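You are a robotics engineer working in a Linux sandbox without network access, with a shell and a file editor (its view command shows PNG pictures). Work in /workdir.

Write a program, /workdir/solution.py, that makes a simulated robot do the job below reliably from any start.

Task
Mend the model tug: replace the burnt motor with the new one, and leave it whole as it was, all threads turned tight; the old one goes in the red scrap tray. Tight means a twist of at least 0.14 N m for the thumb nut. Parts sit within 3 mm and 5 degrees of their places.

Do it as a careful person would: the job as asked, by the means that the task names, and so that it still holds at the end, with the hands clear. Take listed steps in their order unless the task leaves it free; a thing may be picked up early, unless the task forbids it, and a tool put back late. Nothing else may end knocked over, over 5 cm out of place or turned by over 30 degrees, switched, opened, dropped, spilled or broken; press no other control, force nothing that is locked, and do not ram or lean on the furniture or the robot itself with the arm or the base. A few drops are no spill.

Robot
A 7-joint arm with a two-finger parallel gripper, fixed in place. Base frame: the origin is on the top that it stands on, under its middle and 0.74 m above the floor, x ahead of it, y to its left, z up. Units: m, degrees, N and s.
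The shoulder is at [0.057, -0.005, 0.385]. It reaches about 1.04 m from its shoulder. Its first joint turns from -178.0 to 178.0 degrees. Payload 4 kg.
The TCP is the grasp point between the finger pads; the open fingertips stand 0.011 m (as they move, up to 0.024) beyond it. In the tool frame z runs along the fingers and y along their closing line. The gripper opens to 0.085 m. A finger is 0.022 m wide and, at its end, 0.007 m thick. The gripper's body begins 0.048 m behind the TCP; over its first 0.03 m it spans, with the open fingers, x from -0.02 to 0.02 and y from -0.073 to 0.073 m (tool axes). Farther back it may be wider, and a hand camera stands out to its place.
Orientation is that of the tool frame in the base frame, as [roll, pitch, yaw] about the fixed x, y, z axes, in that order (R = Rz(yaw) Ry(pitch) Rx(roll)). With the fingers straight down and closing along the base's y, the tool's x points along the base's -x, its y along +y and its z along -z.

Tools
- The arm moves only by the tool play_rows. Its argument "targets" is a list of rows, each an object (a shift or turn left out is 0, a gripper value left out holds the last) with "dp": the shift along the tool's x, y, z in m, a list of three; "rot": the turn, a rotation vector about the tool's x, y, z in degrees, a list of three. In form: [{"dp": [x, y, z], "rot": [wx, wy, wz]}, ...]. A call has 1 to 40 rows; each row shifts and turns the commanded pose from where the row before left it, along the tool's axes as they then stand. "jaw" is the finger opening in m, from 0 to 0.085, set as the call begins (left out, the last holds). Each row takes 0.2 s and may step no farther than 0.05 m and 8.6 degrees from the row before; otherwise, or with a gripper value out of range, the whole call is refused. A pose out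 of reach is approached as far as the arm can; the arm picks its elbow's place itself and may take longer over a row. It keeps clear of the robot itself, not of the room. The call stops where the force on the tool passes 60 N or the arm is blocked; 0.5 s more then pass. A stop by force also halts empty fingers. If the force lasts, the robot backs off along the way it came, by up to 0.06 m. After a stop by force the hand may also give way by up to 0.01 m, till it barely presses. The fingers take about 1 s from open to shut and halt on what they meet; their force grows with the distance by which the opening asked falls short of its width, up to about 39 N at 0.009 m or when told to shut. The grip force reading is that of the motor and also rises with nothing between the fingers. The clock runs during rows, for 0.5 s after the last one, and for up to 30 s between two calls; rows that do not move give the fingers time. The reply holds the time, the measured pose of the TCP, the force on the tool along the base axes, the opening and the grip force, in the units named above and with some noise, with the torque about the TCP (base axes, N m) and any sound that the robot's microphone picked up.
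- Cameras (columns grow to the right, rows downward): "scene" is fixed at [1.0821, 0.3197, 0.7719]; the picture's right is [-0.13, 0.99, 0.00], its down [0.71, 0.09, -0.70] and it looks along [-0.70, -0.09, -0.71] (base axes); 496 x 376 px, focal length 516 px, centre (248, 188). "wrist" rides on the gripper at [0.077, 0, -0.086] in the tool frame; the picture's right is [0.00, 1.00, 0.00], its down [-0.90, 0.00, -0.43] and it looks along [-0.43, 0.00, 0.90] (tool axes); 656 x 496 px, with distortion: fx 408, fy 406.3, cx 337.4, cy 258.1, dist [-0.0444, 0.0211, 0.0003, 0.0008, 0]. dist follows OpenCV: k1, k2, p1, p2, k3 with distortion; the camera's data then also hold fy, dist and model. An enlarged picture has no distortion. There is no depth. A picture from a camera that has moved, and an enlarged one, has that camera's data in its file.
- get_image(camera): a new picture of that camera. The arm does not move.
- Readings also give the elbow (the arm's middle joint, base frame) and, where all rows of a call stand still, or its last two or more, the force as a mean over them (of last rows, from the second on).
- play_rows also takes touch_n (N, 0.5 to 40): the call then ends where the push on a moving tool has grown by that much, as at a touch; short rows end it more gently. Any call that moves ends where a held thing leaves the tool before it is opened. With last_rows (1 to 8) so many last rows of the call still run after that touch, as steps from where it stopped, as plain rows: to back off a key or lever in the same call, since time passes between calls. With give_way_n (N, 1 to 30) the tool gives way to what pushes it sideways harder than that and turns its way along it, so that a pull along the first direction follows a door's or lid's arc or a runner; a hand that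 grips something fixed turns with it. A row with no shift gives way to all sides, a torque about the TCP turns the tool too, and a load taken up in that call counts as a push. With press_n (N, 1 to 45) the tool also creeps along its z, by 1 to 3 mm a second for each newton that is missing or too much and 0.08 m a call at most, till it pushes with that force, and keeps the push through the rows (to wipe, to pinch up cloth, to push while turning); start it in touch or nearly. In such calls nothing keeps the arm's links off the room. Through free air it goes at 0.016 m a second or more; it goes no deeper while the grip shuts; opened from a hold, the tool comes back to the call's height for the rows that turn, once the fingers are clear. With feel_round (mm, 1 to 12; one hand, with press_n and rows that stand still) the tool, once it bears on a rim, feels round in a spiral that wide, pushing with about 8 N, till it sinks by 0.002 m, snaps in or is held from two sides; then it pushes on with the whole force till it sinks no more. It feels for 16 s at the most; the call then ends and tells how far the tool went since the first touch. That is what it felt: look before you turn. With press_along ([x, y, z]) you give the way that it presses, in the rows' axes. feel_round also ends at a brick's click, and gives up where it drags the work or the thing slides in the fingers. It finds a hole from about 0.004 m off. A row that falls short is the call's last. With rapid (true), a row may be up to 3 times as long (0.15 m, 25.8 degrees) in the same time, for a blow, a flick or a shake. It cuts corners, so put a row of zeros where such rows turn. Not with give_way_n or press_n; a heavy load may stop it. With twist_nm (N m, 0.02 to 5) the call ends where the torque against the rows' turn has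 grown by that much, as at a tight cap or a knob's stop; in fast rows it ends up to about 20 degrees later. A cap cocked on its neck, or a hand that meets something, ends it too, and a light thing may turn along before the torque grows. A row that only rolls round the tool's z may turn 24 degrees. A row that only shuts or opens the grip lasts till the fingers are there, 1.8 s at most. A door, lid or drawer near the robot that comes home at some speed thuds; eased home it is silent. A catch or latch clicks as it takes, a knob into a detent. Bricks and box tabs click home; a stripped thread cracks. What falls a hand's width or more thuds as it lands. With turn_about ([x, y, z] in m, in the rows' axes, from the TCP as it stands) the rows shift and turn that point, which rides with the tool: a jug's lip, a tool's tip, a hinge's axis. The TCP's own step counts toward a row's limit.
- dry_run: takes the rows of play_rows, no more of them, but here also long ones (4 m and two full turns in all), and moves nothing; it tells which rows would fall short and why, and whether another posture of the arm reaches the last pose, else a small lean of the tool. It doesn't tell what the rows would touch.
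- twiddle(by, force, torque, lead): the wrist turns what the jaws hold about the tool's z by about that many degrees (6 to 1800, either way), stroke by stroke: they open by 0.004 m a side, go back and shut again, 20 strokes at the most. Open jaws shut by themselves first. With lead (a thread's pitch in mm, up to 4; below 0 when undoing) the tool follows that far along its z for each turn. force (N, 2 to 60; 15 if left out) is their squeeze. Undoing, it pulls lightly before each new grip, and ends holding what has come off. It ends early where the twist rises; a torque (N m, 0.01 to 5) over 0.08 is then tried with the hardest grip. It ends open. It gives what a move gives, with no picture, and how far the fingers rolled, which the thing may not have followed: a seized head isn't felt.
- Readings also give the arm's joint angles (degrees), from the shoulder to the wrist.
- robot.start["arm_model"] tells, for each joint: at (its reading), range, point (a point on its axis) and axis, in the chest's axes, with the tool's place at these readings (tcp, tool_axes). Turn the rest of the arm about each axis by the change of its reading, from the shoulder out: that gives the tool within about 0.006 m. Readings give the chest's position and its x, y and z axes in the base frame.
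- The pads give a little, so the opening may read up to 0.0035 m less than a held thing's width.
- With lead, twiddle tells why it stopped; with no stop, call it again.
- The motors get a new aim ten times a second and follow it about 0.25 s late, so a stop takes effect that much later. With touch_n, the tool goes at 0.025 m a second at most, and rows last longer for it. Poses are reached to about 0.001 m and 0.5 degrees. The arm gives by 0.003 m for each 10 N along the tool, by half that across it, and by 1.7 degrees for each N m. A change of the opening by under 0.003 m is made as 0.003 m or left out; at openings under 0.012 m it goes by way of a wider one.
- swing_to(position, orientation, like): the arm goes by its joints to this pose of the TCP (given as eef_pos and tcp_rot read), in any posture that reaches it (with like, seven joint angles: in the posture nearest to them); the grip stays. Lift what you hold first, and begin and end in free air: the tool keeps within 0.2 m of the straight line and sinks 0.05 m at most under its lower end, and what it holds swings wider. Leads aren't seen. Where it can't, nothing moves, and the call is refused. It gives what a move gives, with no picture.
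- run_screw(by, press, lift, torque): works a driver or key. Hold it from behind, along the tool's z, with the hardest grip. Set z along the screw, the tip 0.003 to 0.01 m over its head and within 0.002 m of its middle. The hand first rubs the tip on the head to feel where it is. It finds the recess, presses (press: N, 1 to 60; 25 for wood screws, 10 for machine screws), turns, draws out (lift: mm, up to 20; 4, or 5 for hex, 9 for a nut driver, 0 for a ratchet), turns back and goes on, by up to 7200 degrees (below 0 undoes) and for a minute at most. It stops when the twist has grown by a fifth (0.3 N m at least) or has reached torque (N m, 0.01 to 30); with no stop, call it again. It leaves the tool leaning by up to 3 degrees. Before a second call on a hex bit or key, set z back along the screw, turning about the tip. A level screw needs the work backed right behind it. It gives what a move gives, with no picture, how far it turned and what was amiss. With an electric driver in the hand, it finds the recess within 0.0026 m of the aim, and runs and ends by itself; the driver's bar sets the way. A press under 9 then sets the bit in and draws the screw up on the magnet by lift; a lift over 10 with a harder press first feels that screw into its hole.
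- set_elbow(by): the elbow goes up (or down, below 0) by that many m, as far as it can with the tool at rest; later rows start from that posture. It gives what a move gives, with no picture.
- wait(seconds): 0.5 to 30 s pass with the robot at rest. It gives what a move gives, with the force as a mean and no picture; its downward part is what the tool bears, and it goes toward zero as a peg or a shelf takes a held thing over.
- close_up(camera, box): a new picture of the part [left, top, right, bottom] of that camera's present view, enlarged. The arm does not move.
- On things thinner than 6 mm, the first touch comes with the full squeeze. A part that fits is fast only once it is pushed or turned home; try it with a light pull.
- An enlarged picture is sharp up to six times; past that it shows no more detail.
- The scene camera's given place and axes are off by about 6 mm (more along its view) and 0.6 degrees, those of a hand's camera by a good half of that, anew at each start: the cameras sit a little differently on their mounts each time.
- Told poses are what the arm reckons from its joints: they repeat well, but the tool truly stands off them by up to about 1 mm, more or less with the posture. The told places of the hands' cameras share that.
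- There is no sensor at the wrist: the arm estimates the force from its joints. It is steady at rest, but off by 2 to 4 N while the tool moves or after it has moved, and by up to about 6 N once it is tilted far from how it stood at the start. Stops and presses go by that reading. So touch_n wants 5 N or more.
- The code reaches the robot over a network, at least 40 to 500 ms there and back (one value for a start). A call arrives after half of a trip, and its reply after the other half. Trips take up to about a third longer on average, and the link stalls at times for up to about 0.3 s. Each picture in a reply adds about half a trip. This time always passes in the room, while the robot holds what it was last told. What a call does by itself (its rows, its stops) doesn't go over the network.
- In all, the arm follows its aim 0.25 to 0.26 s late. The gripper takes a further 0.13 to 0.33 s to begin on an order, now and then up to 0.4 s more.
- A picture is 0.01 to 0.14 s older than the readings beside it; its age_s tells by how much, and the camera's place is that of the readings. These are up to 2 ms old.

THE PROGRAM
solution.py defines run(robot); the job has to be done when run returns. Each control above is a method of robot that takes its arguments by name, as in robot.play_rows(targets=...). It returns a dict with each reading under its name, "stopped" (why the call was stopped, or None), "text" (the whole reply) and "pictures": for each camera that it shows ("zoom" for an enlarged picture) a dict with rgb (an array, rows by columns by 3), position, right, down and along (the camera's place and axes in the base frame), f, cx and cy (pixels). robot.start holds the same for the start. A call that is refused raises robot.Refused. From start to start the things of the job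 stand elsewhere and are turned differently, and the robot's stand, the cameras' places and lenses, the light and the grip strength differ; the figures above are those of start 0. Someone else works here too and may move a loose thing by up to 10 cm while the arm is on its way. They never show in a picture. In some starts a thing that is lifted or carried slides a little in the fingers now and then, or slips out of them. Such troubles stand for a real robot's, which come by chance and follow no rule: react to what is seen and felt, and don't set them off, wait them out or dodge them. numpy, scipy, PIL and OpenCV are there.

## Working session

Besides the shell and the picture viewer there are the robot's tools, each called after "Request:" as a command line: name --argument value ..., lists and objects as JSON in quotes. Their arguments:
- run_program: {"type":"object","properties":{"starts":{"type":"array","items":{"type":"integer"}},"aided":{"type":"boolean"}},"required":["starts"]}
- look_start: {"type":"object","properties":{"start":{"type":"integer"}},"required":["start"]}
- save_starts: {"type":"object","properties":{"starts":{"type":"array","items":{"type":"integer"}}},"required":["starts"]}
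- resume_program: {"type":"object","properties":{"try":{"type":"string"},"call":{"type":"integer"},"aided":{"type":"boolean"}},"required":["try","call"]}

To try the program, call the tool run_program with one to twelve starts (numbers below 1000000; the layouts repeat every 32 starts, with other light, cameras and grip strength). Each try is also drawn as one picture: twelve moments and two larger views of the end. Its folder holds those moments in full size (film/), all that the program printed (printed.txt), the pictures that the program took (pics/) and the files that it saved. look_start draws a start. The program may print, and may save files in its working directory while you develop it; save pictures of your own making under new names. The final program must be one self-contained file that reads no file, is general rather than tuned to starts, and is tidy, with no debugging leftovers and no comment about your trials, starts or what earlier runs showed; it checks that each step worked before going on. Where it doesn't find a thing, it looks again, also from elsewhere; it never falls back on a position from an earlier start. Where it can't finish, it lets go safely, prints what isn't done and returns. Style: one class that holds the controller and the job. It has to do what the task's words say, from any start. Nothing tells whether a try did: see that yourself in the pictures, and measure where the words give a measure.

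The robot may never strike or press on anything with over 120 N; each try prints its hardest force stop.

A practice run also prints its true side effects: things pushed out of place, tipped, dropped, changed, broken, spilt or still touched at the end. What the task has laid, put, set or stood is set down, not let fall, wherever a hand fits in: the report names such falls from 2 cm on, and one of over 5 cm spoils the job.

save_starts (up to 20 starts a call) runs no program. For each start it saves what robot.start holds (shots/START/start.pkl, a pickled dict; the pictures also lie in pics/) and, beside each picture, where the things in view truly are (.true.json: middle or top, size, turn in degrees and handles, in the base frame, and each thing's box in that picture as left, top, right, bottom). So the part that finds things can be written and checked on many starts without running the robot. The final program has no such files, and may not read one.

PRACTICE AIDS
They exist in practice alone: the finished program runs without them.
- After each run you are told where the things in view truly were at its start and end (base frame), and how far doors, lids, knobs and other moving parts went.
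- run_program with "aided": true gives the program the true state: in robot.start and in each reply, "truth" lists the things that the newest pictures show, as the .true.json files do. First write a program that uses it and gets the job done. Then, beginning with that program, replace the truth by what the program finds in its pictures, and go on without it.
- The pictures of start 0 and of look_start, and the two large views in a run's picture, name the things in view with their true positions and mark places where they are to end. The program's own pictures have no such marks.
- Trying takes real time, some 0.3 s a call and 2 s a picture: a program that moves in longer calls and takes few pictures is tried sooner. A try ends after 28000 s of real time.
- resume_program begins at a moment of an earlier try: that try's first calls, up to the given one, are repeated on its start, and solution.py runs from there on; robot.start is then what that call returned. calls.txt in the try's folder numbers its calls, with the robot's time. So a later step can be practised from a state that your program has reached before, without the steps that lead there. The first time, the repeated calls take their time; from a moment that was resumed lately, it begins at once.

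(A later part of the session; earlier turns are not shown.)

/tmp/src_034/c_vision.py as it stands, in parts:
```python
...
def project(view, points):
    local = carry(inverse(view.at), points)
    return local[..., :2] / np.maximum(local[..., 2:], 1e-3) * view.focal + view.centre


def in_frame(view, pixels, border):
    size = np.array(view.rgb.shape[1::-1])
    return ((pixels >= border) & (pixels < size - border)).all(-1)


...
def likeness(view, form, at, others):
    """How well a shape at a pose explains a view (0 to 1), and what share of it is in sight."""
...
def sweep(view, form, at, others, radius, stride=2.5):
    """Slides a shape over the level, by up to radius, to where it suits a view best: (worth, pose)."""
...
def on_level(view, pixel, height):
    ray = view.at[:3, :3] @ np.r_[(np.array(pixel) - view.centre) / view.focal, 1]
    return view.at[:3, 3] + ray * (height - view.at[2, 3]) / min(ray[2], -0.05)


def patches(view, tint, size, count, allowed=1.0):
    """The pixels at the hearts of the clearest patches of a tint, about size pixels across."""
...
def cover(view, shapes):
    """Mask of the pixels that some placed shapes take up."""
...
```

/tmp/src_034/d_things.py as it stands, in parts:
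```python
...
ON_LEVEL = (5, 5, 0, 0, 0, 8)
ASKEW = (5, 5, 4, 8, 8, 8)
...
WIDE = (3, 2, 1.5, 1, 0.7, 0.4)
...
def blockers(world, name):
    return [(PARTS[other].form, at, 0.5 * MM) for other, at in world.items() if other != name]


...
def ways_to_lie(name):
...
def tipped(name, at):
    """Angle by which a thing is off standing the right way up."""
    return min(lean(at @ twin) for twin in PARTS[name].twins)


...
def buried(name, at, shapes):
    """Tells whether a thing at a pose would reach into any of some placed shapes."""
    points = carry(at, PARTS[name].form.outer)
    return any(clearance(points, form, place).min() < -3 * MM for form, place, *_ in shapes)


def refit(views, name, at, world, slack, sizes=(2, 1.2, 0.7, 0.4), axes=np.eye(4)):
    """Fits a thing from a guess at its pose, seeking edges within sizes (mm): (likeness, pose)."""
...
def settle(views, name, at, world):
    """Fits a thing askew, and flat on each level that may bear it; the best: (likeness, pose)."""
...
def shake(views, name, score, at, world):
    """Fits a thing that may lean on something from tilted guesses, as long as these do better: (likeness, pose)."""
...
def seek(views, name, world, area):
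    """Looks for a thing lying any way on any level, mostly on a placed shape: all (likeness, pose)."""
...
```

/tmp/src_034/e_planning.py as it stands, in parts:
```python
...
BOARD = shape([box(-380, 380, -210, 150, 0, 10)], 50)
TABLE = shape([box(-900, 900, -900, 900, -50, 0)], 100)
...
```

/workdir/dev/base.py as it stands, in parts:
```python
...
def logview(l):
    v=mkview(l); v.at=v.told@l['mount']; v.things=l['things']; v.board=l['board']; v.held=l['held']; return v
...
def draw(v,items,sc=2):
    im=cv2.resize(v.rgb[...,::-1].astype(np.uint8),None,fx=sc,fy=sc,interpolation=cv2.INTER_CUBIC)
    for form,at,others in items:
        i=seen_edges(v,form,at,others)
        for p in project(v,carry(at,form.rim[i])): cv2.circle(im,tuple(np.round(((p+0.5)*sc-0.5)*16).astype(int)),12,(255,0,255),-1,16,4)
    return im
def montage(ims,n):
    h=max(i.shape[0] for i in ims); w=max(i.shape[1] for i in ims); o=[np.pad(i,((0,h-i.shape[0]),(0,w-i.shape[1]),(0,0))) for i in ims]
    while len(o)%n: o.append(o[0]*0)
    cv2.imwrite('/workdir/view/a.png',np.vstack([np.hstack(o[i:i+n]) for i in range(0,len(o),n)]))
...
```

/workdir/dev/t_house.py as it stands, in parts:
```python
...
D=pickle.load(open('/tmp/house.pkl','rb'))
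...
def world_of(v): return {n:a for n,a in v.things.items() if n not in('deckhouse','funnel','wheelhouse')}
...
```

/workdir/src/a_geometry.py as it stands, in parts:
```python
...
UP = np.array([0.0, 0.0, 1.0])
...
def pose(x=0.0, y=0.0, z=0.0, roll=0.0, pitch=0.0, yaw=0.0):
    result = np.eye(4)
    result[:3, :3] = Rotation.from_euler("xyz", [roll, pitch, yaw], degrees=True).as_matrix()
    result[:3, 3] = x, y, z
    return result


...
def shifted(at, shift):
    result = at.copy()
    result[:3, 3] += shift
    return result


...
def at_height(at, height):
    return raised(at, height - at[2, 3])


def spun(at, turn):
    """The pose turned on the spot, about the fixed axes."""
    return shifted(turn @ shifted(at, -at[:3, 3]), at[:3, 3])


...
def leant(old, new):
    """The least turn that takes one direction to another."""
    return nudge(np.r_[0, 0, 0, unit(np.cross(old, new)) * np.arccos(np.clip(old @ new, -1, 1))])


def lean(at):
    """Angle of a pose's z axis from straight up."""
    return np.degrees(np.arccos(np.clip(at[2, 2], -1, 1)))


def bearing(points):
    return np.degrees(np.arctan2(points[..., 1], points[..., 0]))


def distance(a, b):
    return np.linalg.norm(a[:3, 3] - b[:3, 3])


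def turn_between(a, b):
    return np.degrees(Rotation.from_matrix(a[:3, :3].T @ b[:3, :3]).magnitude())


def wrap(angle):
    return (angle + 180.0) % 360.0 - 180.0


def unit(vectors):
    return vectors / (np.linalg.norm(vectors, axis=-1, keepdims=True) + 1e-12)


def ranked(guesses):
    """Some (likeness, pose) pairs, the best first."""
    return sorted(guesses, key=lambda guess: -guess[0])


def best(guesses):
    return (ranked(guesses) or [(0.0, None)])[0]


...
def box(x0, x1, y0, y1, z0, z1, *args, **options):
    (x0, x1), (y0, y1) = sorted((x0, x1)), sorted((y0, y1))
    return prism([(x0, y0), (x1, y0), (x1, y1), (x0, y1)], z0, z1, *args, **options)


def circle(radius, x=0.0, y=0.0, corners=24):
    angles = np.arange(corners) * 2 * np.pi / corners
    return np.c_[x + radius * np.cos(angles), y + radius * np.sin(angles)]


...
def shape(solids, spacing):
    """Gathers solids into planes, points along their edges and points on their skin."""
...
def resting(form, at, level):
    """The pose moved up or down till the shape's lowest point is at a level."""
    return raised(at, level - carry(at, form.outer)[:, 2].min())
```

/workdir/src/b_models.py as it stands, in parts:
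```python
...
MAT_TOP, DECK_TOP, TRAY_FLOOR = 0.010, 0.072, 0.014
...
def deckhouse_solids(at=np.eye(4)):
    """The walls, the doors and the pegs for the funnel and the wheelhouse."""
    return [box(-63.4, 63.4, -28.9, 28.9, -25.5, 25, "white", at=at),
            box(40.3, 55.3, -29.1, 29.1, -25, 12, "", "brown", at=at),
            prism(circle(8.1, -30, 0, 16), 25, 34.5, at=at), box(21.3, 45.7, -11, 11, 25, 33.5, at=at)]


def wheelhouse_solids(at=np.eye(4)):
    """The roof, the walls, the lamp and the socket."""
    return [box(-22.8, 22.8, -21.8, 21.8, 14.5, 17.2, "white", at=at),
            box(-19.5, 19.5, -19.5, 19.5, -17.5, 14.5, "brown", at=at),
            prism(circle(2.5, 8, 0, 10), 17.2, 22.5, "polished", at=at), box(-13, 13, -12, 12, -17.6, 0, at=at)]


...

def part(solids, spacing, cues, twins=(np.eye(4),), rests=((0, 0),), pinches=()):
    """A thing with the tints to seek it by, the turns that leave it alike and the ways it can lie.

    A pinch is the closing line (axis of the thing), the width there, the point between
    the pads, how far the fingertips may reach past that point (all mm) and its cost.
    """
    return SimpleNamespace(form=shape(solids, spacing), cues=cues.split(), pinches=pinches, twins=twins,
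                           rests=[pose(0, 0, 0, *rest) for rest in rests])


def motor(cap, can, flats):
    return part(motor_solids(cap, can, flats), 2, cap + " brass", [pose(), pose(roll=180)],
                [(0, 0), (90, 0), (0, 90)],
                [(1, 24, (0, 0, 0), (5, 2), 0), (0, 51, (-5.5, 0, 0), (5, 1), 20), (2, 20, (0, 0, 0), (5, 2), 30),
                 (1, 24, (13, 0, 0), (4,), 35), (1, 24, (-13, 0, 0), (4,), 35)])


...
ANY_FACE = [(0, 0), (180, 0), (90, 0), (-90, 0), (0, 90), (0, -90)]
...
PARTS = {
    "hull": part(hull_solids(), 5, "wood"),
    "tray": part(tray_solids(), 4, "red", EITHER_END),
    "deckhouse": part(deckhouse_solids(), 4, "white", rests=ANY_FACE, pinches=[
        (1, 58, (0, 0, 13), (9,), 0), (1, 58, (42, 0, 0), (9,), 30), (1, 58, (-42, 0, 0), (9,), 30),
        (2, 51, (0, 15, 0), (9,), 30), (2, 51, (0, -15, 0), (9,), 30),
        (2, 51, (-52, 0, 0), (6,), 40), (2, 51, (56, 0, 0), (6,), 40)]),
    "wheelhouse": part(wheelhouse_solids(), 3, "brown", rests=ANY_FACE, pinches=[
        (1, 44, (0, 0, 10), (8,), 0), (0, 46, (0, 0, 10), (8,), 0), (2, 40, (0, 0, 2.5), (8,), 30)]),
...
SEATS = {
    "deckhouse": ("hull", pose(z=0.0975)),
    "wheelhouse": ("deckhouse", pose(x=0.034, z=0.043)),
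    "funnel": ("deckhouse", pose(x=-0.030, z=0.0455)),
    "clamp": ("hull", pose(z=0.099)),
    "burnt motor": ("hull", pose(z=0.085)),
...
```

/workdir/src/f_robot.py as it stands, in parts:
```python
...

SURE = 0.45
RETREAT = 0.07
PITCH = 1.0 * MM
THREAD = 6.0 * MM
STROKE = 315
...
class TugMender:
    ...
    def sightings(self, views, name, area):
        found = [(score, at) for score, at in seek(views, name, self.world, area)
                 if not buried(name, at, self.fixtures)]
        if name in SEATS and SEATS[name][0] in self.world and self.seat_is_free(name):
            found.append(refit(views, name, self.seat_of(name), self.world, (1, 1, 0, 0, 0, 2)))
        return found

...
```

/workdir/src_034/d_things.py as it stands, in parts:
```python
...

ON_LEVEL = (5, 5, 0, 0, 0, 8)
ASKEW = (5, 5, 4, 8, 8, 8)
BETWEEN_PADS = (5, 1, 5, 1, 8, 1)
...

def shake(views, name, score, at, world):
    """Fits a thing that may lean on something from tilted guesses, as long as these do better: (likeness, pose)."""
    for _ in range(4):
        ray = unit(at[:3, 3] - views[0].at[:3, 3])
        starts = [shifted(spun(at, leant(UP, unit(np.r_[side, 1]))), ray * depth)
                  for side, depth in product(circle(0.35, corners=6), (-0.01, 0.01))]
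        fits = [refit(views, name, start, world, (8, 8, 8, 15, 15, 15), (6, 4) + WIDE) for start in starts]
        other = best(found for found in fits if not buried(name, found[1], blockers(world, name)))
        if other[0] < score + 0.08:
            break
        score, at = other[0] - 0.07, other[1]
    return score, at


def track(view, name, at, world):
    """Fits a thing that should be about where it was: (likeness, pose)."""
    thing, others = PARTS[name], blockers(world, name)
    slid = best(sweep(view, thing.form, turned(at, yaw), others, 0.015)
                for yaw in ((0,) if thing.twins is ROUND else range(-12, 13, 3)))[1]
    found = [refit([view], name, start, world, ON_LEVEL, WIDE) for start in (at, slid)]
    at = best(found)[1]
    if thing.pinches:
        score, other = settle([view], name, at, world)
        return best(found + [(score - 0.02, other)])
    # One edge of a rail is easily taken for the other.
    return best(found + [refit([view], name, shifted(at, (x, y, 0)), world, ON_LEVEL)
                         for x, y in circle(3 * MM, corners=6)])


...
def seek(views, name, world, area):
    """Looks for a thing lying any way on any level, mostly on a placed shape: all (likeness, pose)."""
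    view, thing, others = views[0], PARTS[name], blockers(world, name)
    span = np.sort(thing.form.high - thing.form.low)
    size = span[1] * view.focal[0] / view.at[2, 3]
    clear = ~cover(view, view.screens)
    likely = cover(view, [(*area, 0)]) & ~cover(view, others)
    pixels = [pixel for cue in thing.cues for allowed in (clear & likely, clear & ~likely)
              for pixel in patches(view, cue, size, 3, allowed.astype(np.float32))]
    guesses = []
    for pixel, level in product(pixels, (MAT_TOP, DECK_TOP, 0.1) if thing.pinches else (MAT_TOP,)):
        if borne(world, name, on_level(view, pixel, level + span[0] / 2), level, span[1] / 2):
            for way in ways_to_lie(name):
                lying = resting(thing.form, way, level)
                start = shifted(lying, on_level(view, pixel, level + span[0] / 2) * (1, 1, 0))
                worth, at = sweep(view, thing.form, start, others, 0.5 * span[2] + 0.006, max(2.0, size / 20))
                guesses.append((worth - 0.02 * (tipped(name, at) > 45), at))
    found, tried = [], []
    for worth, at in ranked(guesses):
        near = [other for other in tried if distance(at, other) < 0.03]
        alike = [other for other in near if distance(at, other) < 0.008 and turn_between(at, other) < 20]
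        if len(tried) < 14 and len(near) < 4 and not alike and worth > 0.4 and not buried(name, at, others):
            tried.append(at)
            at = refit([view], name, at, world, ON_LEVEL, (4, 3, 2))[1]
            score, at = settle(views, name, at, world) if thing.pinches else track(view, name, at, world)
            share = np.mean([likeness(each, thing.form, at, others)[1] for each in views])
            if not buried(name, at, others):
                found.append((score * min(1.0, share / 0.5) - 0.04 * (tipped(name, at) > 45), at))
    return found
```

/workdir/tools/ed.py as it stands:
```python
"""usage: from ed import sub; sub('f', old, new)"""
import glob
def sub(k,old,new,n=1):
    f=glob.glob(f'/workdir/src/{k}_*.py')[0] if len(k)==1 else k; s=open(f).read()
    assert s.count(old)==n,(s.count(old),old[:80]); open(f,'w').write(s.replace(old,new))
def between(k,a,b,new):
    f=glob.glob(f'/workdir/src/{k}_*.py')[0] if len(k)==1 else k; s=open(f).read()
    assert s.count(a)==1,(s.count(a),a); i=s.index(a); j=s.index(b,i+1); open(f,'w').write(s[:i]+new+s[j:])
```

View /workdir/view/a.png

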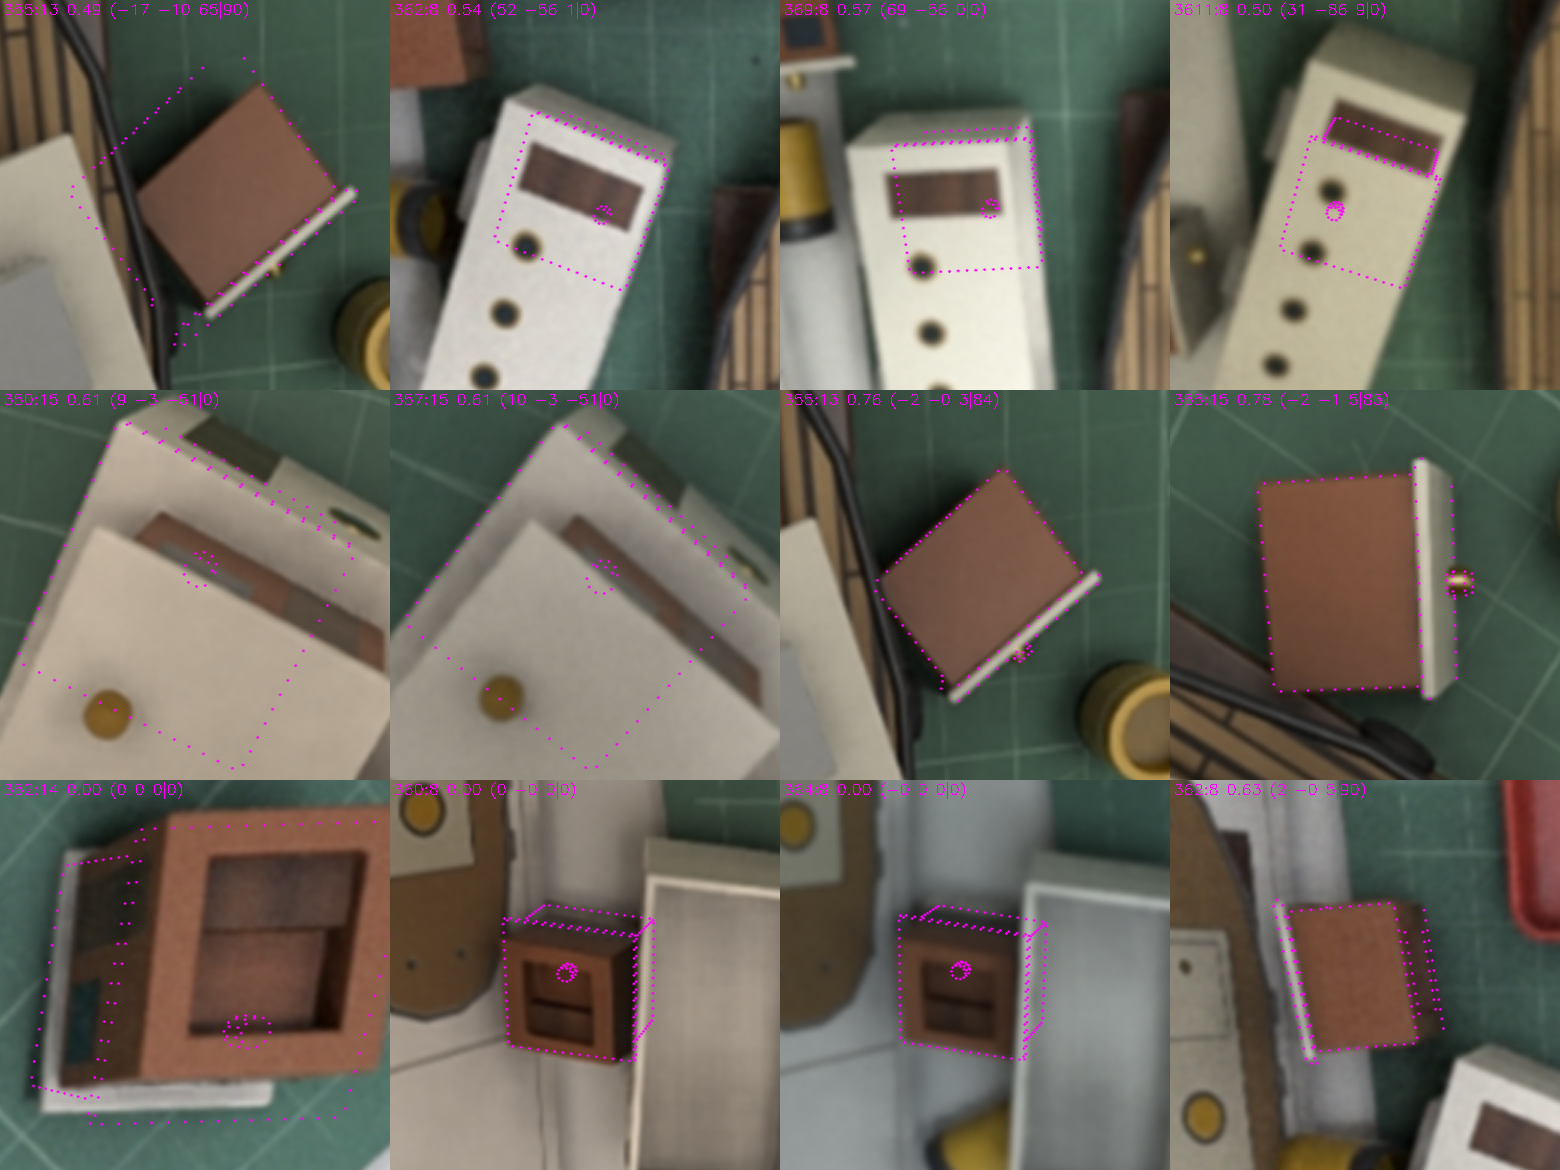

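```bash
cd /workdir && PYTHONPATH=tools python - <<'E'
from ed import *
between('b','def part(solids','def motor(cap','''def part(solids, spacing, cues, twins=(np.eye(4),), rests=((0, 0),), pinches=(), turns=(0,)):
    """A thing with the tints to seek it by, the turns that leave it alike and the ways it can lie.

    A pinch is the closing line (axis of the thing), the width there, the point between
    the pads, how far the fingertips may reach past that point (all mm) and its cost.
    turns are the angles about its z axis at which only its details tell it apart.
    """
    return SimpleNamespace(form=shape(solids, spacing), cues=cues.split(), pinches=pinches, twins=twins,
                           rests=[pose(0, 0, 0, *rest) for rest in rests], turns=turns)


''')
sub('b','part(deckhouse_solids(), 4, "white", rests=ANY_FACE, pinches=[','part(deckhouse_solids(), 4, "white", rests=ANY_FACE, turns=(0, 180), pinches=[')
sub('b','part(wheelhouse_solids(), 3, "brown", rests=ANY_FACE, pinches=[','part(wheelhouse_solids(), 3, "brown", rests=ANY_FACE, turns=(0, 90, 180, 270), pinches=[')
sub('f','SURE = 0.45\n','')
sub('d','ON_LEVEL = (5, 5, 0, 0, 0, 8)\n','SURE = 0.45\nIN_PLACE = (1, 1, 0, 0, 0, 2)\nON_LEVEL = (5, 5, 0, 0, 0, 8)\n')
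sub('f','self.world, (1, 1, 0, 0, 0, 2)))','self.world, IN_PLACE))')
sub('d','def track(view, name','''def right_way_round(views, name, at, world):
    """Of the poses that give a thing the same outline, the one that suits its details and what sits on it."""
    def worth(way):
        seats = {other: way @ seat for other, (parent, seat) in SEATS.items() if parent == name and other not in world}
        seen = {other: seat for other, seat in seats.items()
                if refit(views, other, seat, world | {name: way}, IN_PLACE)[0] > SURE}
        return len(seen) + refit(views, name, way, world | seen, IN_PLACE)[0]

    return max((at @ pose(yaw=turn) for turn in PARTS[name].turns), key=worth)


def track(view, name''')
E
cat > /tmp/c4.py <<'E'
import sys; A=sys.argv[1:]; sys.argv=sys.argv[:1]
exec(open('/workdir/dev/t_house.py').read())
name='deckhouse'
for run in A:
    V={i:logview(l) for r,i,l in D if r==run}
    v0=V[13]; W=world_of(v0); fx=[(BOARD,v0.board),(TABLE,v0.board)]
    def sight(views,area): return [f for f in seek(views,name,W,area) if not buried(name,f[1],fx)]
    F=ranked(sight([v0],(BOARD,v0.board))); T=v0.truth[name]
    rl=lambda at:'(%.0f %.0f %.0f|l%.0f y%.0f)'%(*(at[:3,3]-T[:3,3])*1000,lean(at),wrap(bearing(at[:3,0])-bearing(T[:3,0])))
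    print(run,'first',[('%.2f'%s,rl(a)) for s,a in F[:3]])
    g=F[0][1]; views=[V[14],V[15] if 15 in V else V[16]]; area=(PARTS[name].form,g)
    s,at=best(sight(views,area)+sight(views[::-1],area)); s2,a2=settle(views,name,g,W)
    print('   close %.2f'%s,rl(at),'guess %.2f'%s2,rl(a2)); s,at=best([(s,at),(s2,a2)])
    s,at=shake(views,name,s,at,W); at=right_way_round(views,name,at,W); print('   final %.2f'%s,rl(at),flush=True)
    for o in ('funnel','wheelhouse'):
        seat=at@SEATS[o][1]; s,a=refit(views,o,seat,W|{name:at},IN_PLACE); r=right_way_round(views,o,a,W|{name:at})
        print('     ',o,'%.2f'%s,'true off %.0f'%(1000*distance(seat,v0.truth[o])) if o in v0.truth else '', 'turn %.0f'%turn_between(a,r))
E
python /tmp/c4.py 035_start0 035_start1 035_start7 035_start2 > /tmp/o1 & python /tmp/c4.py 035_start4 035_start5 034_start155 030_start138 > /tmp/o2; wait; cat /tmp/o1 /tmp/o2
```

```text
035_start0 first [('0.80', '(-0 -1 -0|l0 y-179)'), ('0.76', '(-0 -1 -0|l0 y1)'), ('0.28', '(-396 15 4|l90 y-166)')]
   close 0.36 (4 0 0|l0 y179) guess 0.59 (-1 -1 -0|l0 y-180)
   final 0.59 (-1 -1 -0|l0 y0)
      funnel 0.79 true off 1 turn 0
      wheelhouse 0.77 true off 1 turn 0
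035_start1 first [('0.74', '(0 0 -0|l0 y179)'), ('0.25', '(-403 75 4|l90 y105)'), ('0.22', '(-403 75 4|l90 y-75)')]
035_start4 first [('0.52', '(-1 -5 5|l90 y0)'), ('0.44', '(-1 -5 5|l90 y0)'), ('0.30', '(91 352 5|l90 y-14)')]
   close 0.60 (0 -4 5|l90 y-0) guess 0.64 (0 -4 5|l90 y-0)
   final 0.64 (0 -4 5|l90 y-0)
      funnel 0.07 true off 951 turn 0
      wheelhouse 0.05 true off 872 turn 90
035_start5 first [('0.24', '(-407 -82 -38|l90 y131)'), ('0.24', '(-398 -105 -67|l180 y-105)'), ('0.24', '(1 -4 24|l90 y-53)')]
   close 0.12 (57 -217 -72|l90 y-15) guess 0.00 (-407 -82 -38|l90 y-49)
   final 0.71 (57 -207 -65|l73 y-15)
      funnel 0.00 true off 151 turn 0
      wheelhouse 0.00 true off 194 turn 0
034_start155 first [('0.84', '(0 0 -0|l0 y1)'), ('0.80', '(0 0 -0|l0 y-179)'), ('0.22', '(-102 -396 4|l90 y-71)')]
   close 0.76 (0 0 -0|l0 y0) guess 0.76 (0 0 -0|l0 y0)
   final 0.76 (0 0 -0|l0 y0)
      funnel 0.08 true off 116 turn 0
      wheelhouse 0.79 true off 0 turn 0
030_start138 first [('0.58', '(46 49 7|l90 y-2)'), ('0.47', '(19 16 27|l90 y-1)'), ('0.44', '(50 52 7|l90 y-2)')]
   close 0.53 (-31 -30 -0|l0 y180) guess 0.37 (46 48 4|l90 y-2)
   final 0.53 (-31 -30 -0|l0 y180)
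      funnel 0.08 true off 95 turn 0
      wheelhouse 0.19 true off 111 turn 90Traceback (most recent call last):
  File "/tmp/c4.py", line 11, in <module>
    g=F[0][1]; views=[V[14],V[15] if 15 in V else V[16]]; area=(PARTS[name].form,g)
                                                  ~^^^^
KeyError: 16
```

```bash
cd /workdir && cat > /tmp/c5.py <<'E'
import sys; A=sys.argv[1:]; sys.argv=sys.argv[:1]
exec(open('/workdir/dev/t_house.py').read())
name='deckhouse'; ims=[]
for key in A:
    r,i,l=next(d for d in D if '%s%s:%d'%(d[0][1:3],d[0][9:],d[1])==key)
    v=logview(l); W=world_of(v)
    sc,at=best(f for f in seek([v],name,W,(BOARD,v.board)) if not buried(name,f[1],[(BOARD,v.board),(TABLE,v.board)]))
    im=draw(v,[(PARTS[name].form,at,blockers(W,name))] if at is not None else [],1)
    cv2.putText(im,'%s %.2f'%(key,sc),(3,14),0,0.5,(255,0,255),1); ims.append(im)
montage(ims,3)
E
python /tmp/c5.py 355:13 355:14 355:15 30138:13 30138:14 30138:16 350:14 350:15 354:13; grep -n "deckhouse" runs/030_start138/detail.txt | sed -n 1,30p | cut -c1-220
```

```text
26:  84.6 plan deckhouse aside -> [grip w58 c0 None (0.0 -140.0 35.5|0.0 0.0 -15.0)]  
29: 104.8 track #11 deckhouse (-0.9 0.2 97.5|0.0 -0.0 -0.1)  -> [0.9609 (-0.3 0.4 97.5|0.0 -0.0 0.1)]  
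31: 115.8 track #12 deckhouse (-0.3 0.4 97.5|0.0 -0.0 0.1)  -> [0.8594 (0.0 0.5 97.5|-0.0 -0.0 0.0)]  
32: 115.8 take_up deckhouse -> None  
34: 117.8 pick deckhouse grip w58 c0 -> None  
36: 123.1 travel (-0.5 -140.1 84.4|179.8 0.1 -14.6) !! InterruptedError('the deckhouse slipped out of the fingers')
37: 123.1 put deckhouse None (0.0 -140.0 35.5|0.0 0.0 -15.0) !! InterruptedError('the deckhouse slipped out of the fingers')
39: 125.7 seek [#13] deckhouse  [. (0.0 -0.0 0.0|0.0 0.0 0.0)] -> [[0.7331 (5.4 -0.2 97.5|-0.0 -0.0 -180.0)] [0.6921 (16.3 -1.9 123.9|-90.0 -0.0 -180.0)] [0.6894 (16.3 -1.9 123.9|90.0 0.0 0.1)]]  cpu12
42: 145.8 seek [#14 #15] deckhouse  [. (5.4 -0.2 97.5|-0.0 -0.0 -180.0)] -> [[0.7323 (-0.3 -0.1 97.5|0.0 0.0 -0.0)] [0.4479 (-252.4 178.8 35.5|0.0 -0.0 -179.9)] [0.4448 (-251.3 178.8 35.5|0.0 0.0 0.1)]]  cpu8
43: 145.8 seek [#15 #14] deckhouse  [. (5.4 -0.2 97.5|-0.0 -0.0 -180.0)] -> [[0.09615 (179.7 291.7 38.9|90.0 0.0 -99.5)] [0.005613 (237.4 345.1 38.9|90.0 -0.0 -170.0)] [0.005216 (237.4 345.1 38.9|-90.0 0.0 10.0)]]  cpu9
47: 145.8 locate deckhouse -> None  cpu30
55: 177.6 track #18 deckhouse (-0.3 -0.1 97.5|0.0 0.0 -0.0)  -> [0.8529 (-0.4 0.3 97.5|0.0 0.0 -0.1)]  
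57: 177.6 plan deckhouse aside -> [grip w58 c0 None (0.0 -140.0 35.5|0.0 0.0 -15.0)]  
60: 187.0 track #19 deckhouse (-0.2 -0.3 97.5|0.0 0.0 -0.0)  -> [0.8603 (-0.7 -0.3 97.5|0.0 0.0 0.1)]  
62: 198.2 track #20 deckhouse (-0.7 -0.3 97.5|0.0 0.0 0.1)  -> [0.6901 (0.0 -0.2 97.5|0.0 -0.0 0.1)]  
63: 198.2 take_up deckhouse -> None  
65: 200.2 pick deckhouse grip w58 c0 -> None  
68: 203.9 track_held #21 deckhouse (0.6 -140.7 61.3|-0.1 -0.2 -15.1)  -> [0.7903 (-0.1 -140.4 60.5|-0.1 -0.4 -15.2)]  
70: 210.2 track #22 deckhouse (0.0 -140.0 35.5|0.0 0.0 -15.0)  -> [0.8759 (0.4 -139.7 35.5|0.0 -0.0 -14.6)]  
72: 210.2 put deckhouse None (0.0 -140.0 35.5|0.0 0.0 -15.0) -> None  
73: 210.2 bring deckhouse aside -> None  cpu39
94: 251.6 plan funnel seat -> [grip w27 c0 deckhouse (-530.7 163.7 45.5|0.0 0.0 75.0)]  
104: 271.1 track #29 deckhouse (0.4 -139.7 35.5|0.0 -0.0 -14.6)  -> [0.9017 (0.3 -139.8 35.5|0.0 -0.0 -14.7)]  
107: 275.0 track #30 deckhouse (0.3 -139.8 35.5|0.0 -0.0 -14.7)  -> [0.9483 (0.4 -139.9 35.5|0.0 -0.0 -14.7)]  
110: 282.0 track #31 deckhouse (0.4 -139.9 35.5|0.0 -0.0 -14.7)  -> [0.9787 (0.0 -140.3 35.5|0.0 0.0 -14.5)]  
112: 282.0 put funnel deckhouse (-530.7 163.7 45.5|0.0 0.0 75.0) -> None  
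373:1029.6 plan deckhouse seat -> [grip w58 c0 hull (-509.5 142.5 97.5|0.0 0.0 -45.0)]  
375:1035.8 track #110 deckhouse (0.0 -140.3 35.5|0.0 0.0 -14.5)  -> [0.9689 (0.1 -140.0 35.5|0.0 -0.0 -14.4)]  
377:1046.3 track #111 deckhouse (0.1 -140.0 35.5|0.0 -0.0 -14.4)  -> [0.9461 (1.1 -140.0 35.5|0.0 -0.0 -14.4)]  
378:1046.3 take_up deckhouse -> None  
```

View /workdir/view/a.png

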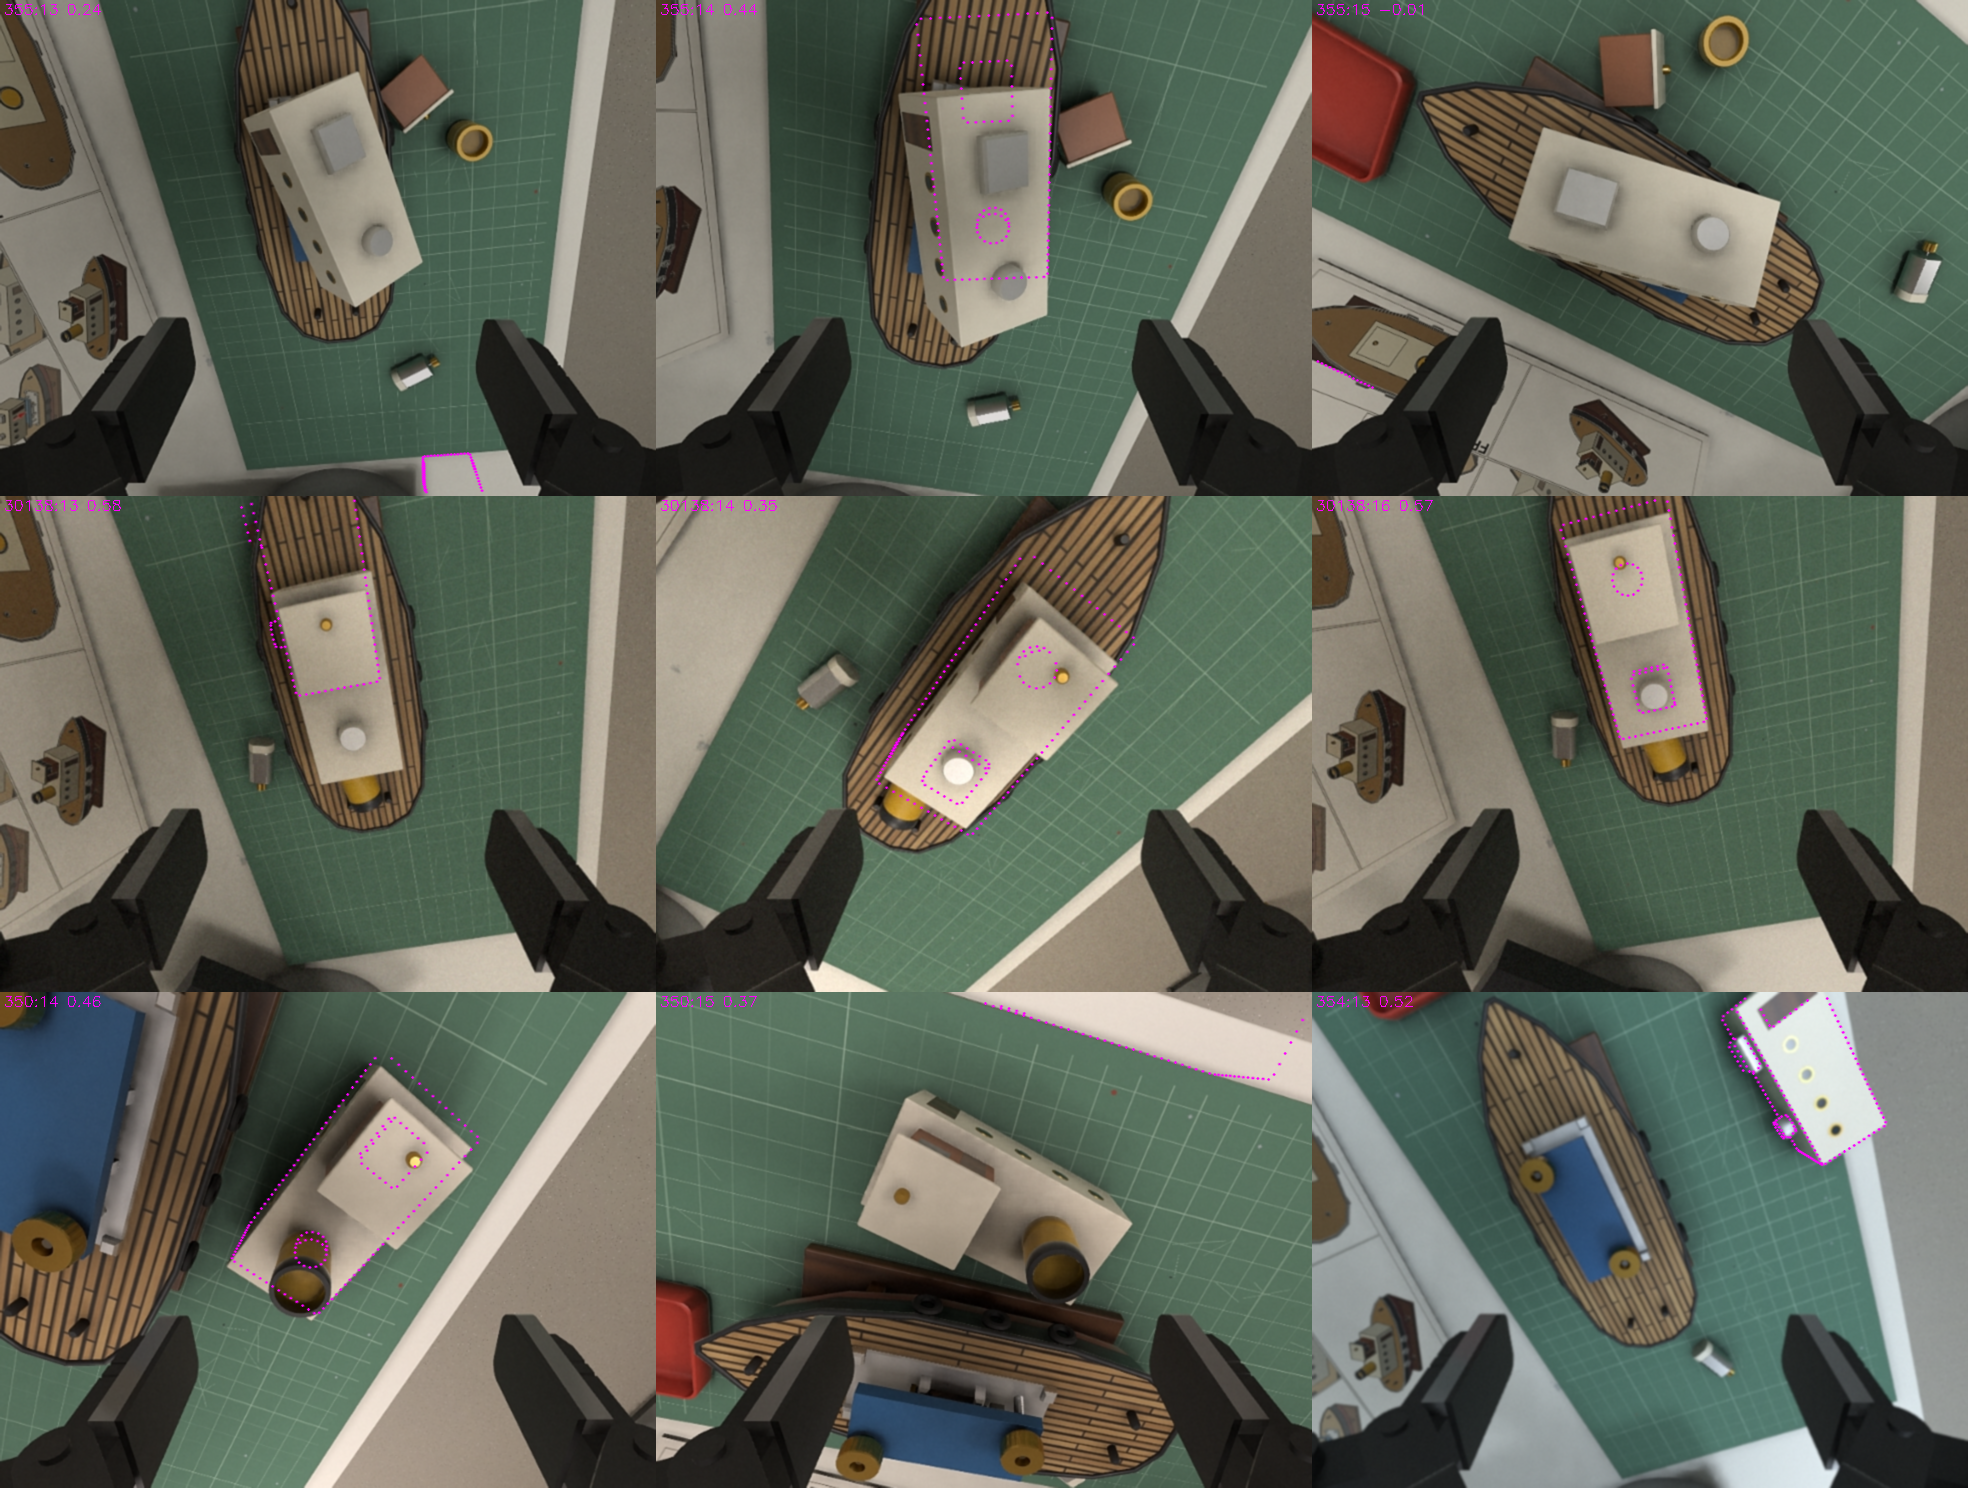

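```bash
cd /workdir && PYTHONPATH=tools python - <<'E'
from ed import *
sub('b','''            box(40.3, 55.3, -29.1, 29.1, -25, 12, "", "brown", at=at),
''','''            *[box(40.3, 55.3, 28 * s, 29.1 * s, -25, 12, "", "brown", at=at) for s in (1, -1)],
''')
E
cat > /tmp/c6.py <<'E'
import sys; A=sys.argv[1:]; sys.argv=sys.argv[:1]
exec(open('/workdir/dev/t_house.py').read())
name='deckhouse'
for key in A:
    r,i,l=next(d for d in D if '%s%s:%d'%(d[0][1:3],d[0][9:],d[1])==key)
    v=logview(l); W=world_of(v); T=v.truth[name]; oth=blockers(W,name); form=PARTS[name].form
    rl=lambda at:'(%.0f %.0f %.0f|l%.0f y%.0f)'%(*(at[:3,3]-T[:3,3])*1000,lean(at),wrap(bearing(at[:3,0])-bearing(T[:3,0])))
    print(key,'true z %.0f'%(T[2,3]*1000))
    s,a=refit([v],name,T,W,ASKEW,WIDE); print('  from truth %.2f'%s,rl(a), 'buried',buried(name,a,oth)); t=time.time(); s,a=shake([v],name,s,a,W); print('  shaken %.2f'%s,rl(a),'%.0fs'%(time.time()-t))
    for lev in (MAT_TOP,DECK_TOP,0.1,0.115):
        G=[]
        for px in patches(v,'white',58e-3*v.focal[0]/v.at[2,3],3,(~cover(v,v.screens)).astype(np.float32)):
            for way in ways_to_lie(name):
                st=shifted(resting(form,way,lev),on_level(v,px,lev+0.029)*(1,1,0))
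                if distance(at_height(st,0),at_height(T,0))<0.08: G.append(sweep(v,form,st,oth,0.07,max(2,58e-3*v.focal[0]/v.at[2,3]/20)))
        for w,a in ranked(G)[:2]:
            w2,a2=sweep(v,form,a,oth,0.012)
            print('   lev',lev,'%.2f'%w,rl(a),'again %.2f'%w2,rl(a2),buried(name,a2,oth),'settle %.2f'%settle([v],name,refit([v],name,a2,W,ON_LEVEL,(4,3,2))[1],W)[0])
E
python /tmp/c6.py 355:13 355:15 30138:14 > /tmp/o1 & python /tmp/c6.py 350:14 350:15 30138:13 > /tmp/o2; wait; cat /tmp/o1 /tmp/o2
```

```text
355:13 true z 112
  from truth 0.32 (-1 2 -2|l2 y-0) buried False
  shaken 0.63 (-2 3 -0|l30 y-0) 1s
355:15 true z 112
  from truth 0.45 (-2 1 -3|l4 y1) buried False
  shaken 0.82 (-1 3 0|l31 y-0) 1s
30138:14 true z 97
  from truth 0.68 (-1 0 -0|l1 y-0) buried False
  shaken 0.68 (-1 0 -0|l1 y-0) 1s
   lev 0.072 1.20 (3 6 9|l180 y-180) again 1.21 (-4 -1 9|l180 y-180) False settle 0.66
   lev 0.072 1.15 (3 3 9|l180 y0) again 1.17 (-3 -0 9|l180 y0) False settle 0.63
   lev 0.1 1.13 (-1 6 37|l180 y0) again 1.09 (-12 10 37|l180 y0) False settle 0.64
   lev 0.1 1.11 (-5 12 37|l180 y-180) again 1.10 (-13 8 37|l180 y-180) False settle 0.64
   lev 0.115 1.07 (-9 15 52|l180 y-180) again 1.00 (2 18 52|l180 y-180) False settle 0.60
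   lev 0.115 1.07 (-5 10 47|l90 y-180) again 1.03 (-13 11 47|l90 y-180) False settle 0.44
350:14 true z 36
  from truth 0.57 (-1 -1 -0|l0 y0) buried False
  shaken 0.57 (-1 -1 -0|l0 y0) 1s
   lev 0.01 0.98 (-0 1 9|l180 y179) again 1.02 (0 -4 9|l180 y179) False settle 0.45
   lev 0.01 0.94 (-0 1 9|l180 y-1) again 1.03 (0 -4 9|l180 y-1) False settle 0.42
   lev 0.072 1.02 (30 1 100|l90 y-91) again 0.67 (30 8 100|l90 y-91) False settle 0.11
   lev 0.072 1.01 (91 -0 100|l90 y179) again 0.53 (101 -4 100|l90 y179) False settle -0.08
   lev 0.1 1.13 (102 28 128|l90 y-91) again 0.60 (113 23 128|l90 y-91) False settle -0.04
   lev 0.1 1.13 (102 28 128|l90 y89) again 0.61 (113 23 128|l90 y89) False settle 0.03
   lev 0.115 1.19 (45 67 143|l90 y-76) again 0.00 (45 67 143|l90 y-76) False settle -0.20
   lev 0.115 1.03 (40 46 143|l90 y-61) again 0.88 (29 41 143|l90 y-61) False settle -0.06
350:15 true z 36
  from truth 0.65 (-1 -1 -0|l0 y0) buried False
  shaken 0.65 (-1 -1 -0|l0 y0) 0s
   lev 0.01 1.00 (4 -1 9|l180 y179) again 0.97 (-3 -3 9|l180 y179) False settle 0.55
   lev 0.01 0.98 (4 -1 9|l180 y-1) again 0.96 (-3 -3 9|l180 y-1) False settle 0.54
   lev 0.072 0.77 (25 9 100|l90 y119) again 0.53 (21 1 100|l90 y119) False settle 0.02
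   lev 0.072 0.74 (14 -28 71|l180 y14) again 0.84 (18 -22 71|l180 y14) False settle 0.37
   lev 0.1 0.87 (50 -89 128|l90 y119) again 0.89 (54 -99 128|l90 y119) False settle 0.51
   lev 0.1 0.87 (27 -35 99|l180 y-166) again 0.70 (28 -31 99|l180 y-166) False settle 0.26
   lev 0.115 0.99 (63 -85 143|l90 y119) again 0.78 (73 -90 143|l90 y119) False settle 0.23
   lev 0.115 0.95 (63 -85 143|l90 y-61) again 0.89 (73 -90 143|l90 y-61) False settle -0.20
30138:13 true z 97
  from truth 0.80 (-1 -0 0|l0 y0) buried False
  shaken 0.80 (-1 -0 0|l0 y0) 0s
   lev 0.01 1.35 (-17 39 -53|l180 y90) again 0.25 (-15 47 -53|l180 y90) True settle 0.21
   lev 0.01 1.32 (-17 39 -53|l180 y-90) again 0.28 (-15 47 -53|l180 y-90) True settle 0.23
   lev 0.072 1.37 (5 10 9|l180 y-180) again 1.30 (4 3 9|l180 y-180) True settle 0.89
   lev 0.072 1.37 (5 10 9|l180 y0) again 1.30 (4 3 9|l180 y0) True settle 0.87
   lev 0.1 1.32 (17 16 32|l90 y0) again 1.16 (15 12 32|l90 y0) False settle 0.50
   lev 0.1 1.28 (17 16 32|l90 y0) again 1.17 (15 12 32|l90 y0) False settle 0.51
   lev 0.115 1.26 (22 23 47|l90 y0) again 1.13 (20 18 47|l90 y0) False settle 0.41
   lev 0.115 1.25 (26 19 52|l180 y-180) again 1.16 (24 17 52|l180 y-180) False settle 0.53
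```

```bash
cd /workdir && PYTHONPATH=tools python - <<'E'
from ed import *
sub('b','''    """The walls, the doors and the pegs for the funnel and the wheelhouse."""
    return [box(-63.4, 63.4, -28.9, 28.9, -25.5, 25, "white", at=at),
''','''    """The walls, the open underside, the doors and the pegs for the funnel and the wheelhouse."""
    return [box(-63.4, 63.4, -28.9, 28.9, -25.5, 25, "white", at=at),
            box(-60.4, 60.4, -25.9, 25.9, -25.6, -25, "white", "", at=at),
''')
between('d','def shake(views','def right_way_round','''def credit(views, name, score, at, world):
    """Marks a fit down if the thing would be mostly out of sight, upset or inside another: (likeness, pose)."""
    others = blockers(world, name)
    share = np.mean([likeness(view, PARTS[name].form, at, others)[1] for view in views])
    return score * min(1.0, share / 0.5) * (not buried(name, at, others)) - 0.04 * (tipped(name, at) > 45), at


def shake(views, name, score, at, world):
    """Fits a thing that may lean on something from tilted guesses, as long as these do better: (likeness, pose)."""
    for _ in range(4 if score > 0.2 and PARTS[name].pinches else 0):
        ray = unit(at[:3, 3] - views[0].at[:3, 3])
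        starts = [shifted(spun(at, leant(UP, unit(np.r_[side, 1]))), ray * depth)
                  for side, depth in product(circle(0.35, corners=6), (-0.01, 0.01))]
        fits = [refit(views, name, start, world, (8, 8, 8, 15, 15, 15), (6, 4) + WIDE) for start in starts]
        other = best(credit(views, name, *found, world) for found in fits)
        if other[0] < score + 0.08:
            break
        score, at = other[0] - 0.07, other[1]
    return score, at


''')
sub('d','''    likely = cover(view, [(*area, 0)]) & ~cover(view, others)
    pixels = [pixel for cue in thing.cues for allowed in (clear & likely, clear & ~likely)
              for pixel in patches(view, cue, size, 3, allowed.astype(np.float32))]
''','''    likely, taken = cover(view, [(*area, 0)]), cover(view, others)
    pixels = [pixel for cue in thing.cues for allowed in (likely & ~taken, likely & taken, ~likely)
              for pixel in patches(view, cue, size, 3, (clear & allowed).astype(np.float32))]
''')
sub('d','''            score, at = settle(views, name, at, world) if thing.pinches else track(view, name, at, world)
            share = np.mean([likeness(each, thing.form, at, others)[1] for each in views])
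            if not buried(name, at, others):
                found.append((score * min(1.0, share / 0.5) - 0.04 * (tipped(name, at) > 45), at))
''','''            score, at = settle(views, name, at, world) if thing.pinches else track(view, name, at, world)
            found.append(credit(views, name, score, at, world))
''')
E
cat > /tmp/c7.py <<'E'
import sys; A=sys.argv[1:]; sys.argv=sys.argv[:1]
exec(open('/workdir/dev/t_house.py').read())
name='deckhouse'
for r,i,l in D[int(A[0])::2]:
    v=logview(l); W=world_of(v)
    if name not in v.truth or not in_frame(v,project(v,v.truth[name][:3,3]),40): continue
    T=v.truth[name]; t=time.time()
    rl=lambda at:'(%.0f %.0f %.0f|l%.0f y%.0f)'%(*(at[:3,3]-T[:3,3])*1000,lean(at),wrap(bearing(at[:3,0])-bearing(T[:3,0])))
    F=ranked(f for f in seek([v],name,W,(BOARD,v.board)) if not buried(name,f[1],[(BOARD,v.board),(TABLE,v.board)]))
    if not F: print(r,i,'none'); continue
    s,a=shake([v],name,*F[0],W); a=right_way_round([v],name,a,W)
    print('%s%s:%d'%(r[1:3],r[9:],i),'%.2f'%F[0][0],rl(F[0][1]),'> %.2f'%s,rl(a),'ghost %.2f'%best(f for f in F if distance(f[1],T)>0.05)[0],'%.0fs'%(time.time()-t),flush=True)
E
python /tmp/c7.py 0 > /tmp/o1 & python /tmp/c7.py 1 > /tmp/o2; wait; cat /tmp/o1 /tmp/o2 | sort
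```

```text
Still running in the background as job /tmp/bash_jobs.1000/188778f56831 (pid 11068).
```

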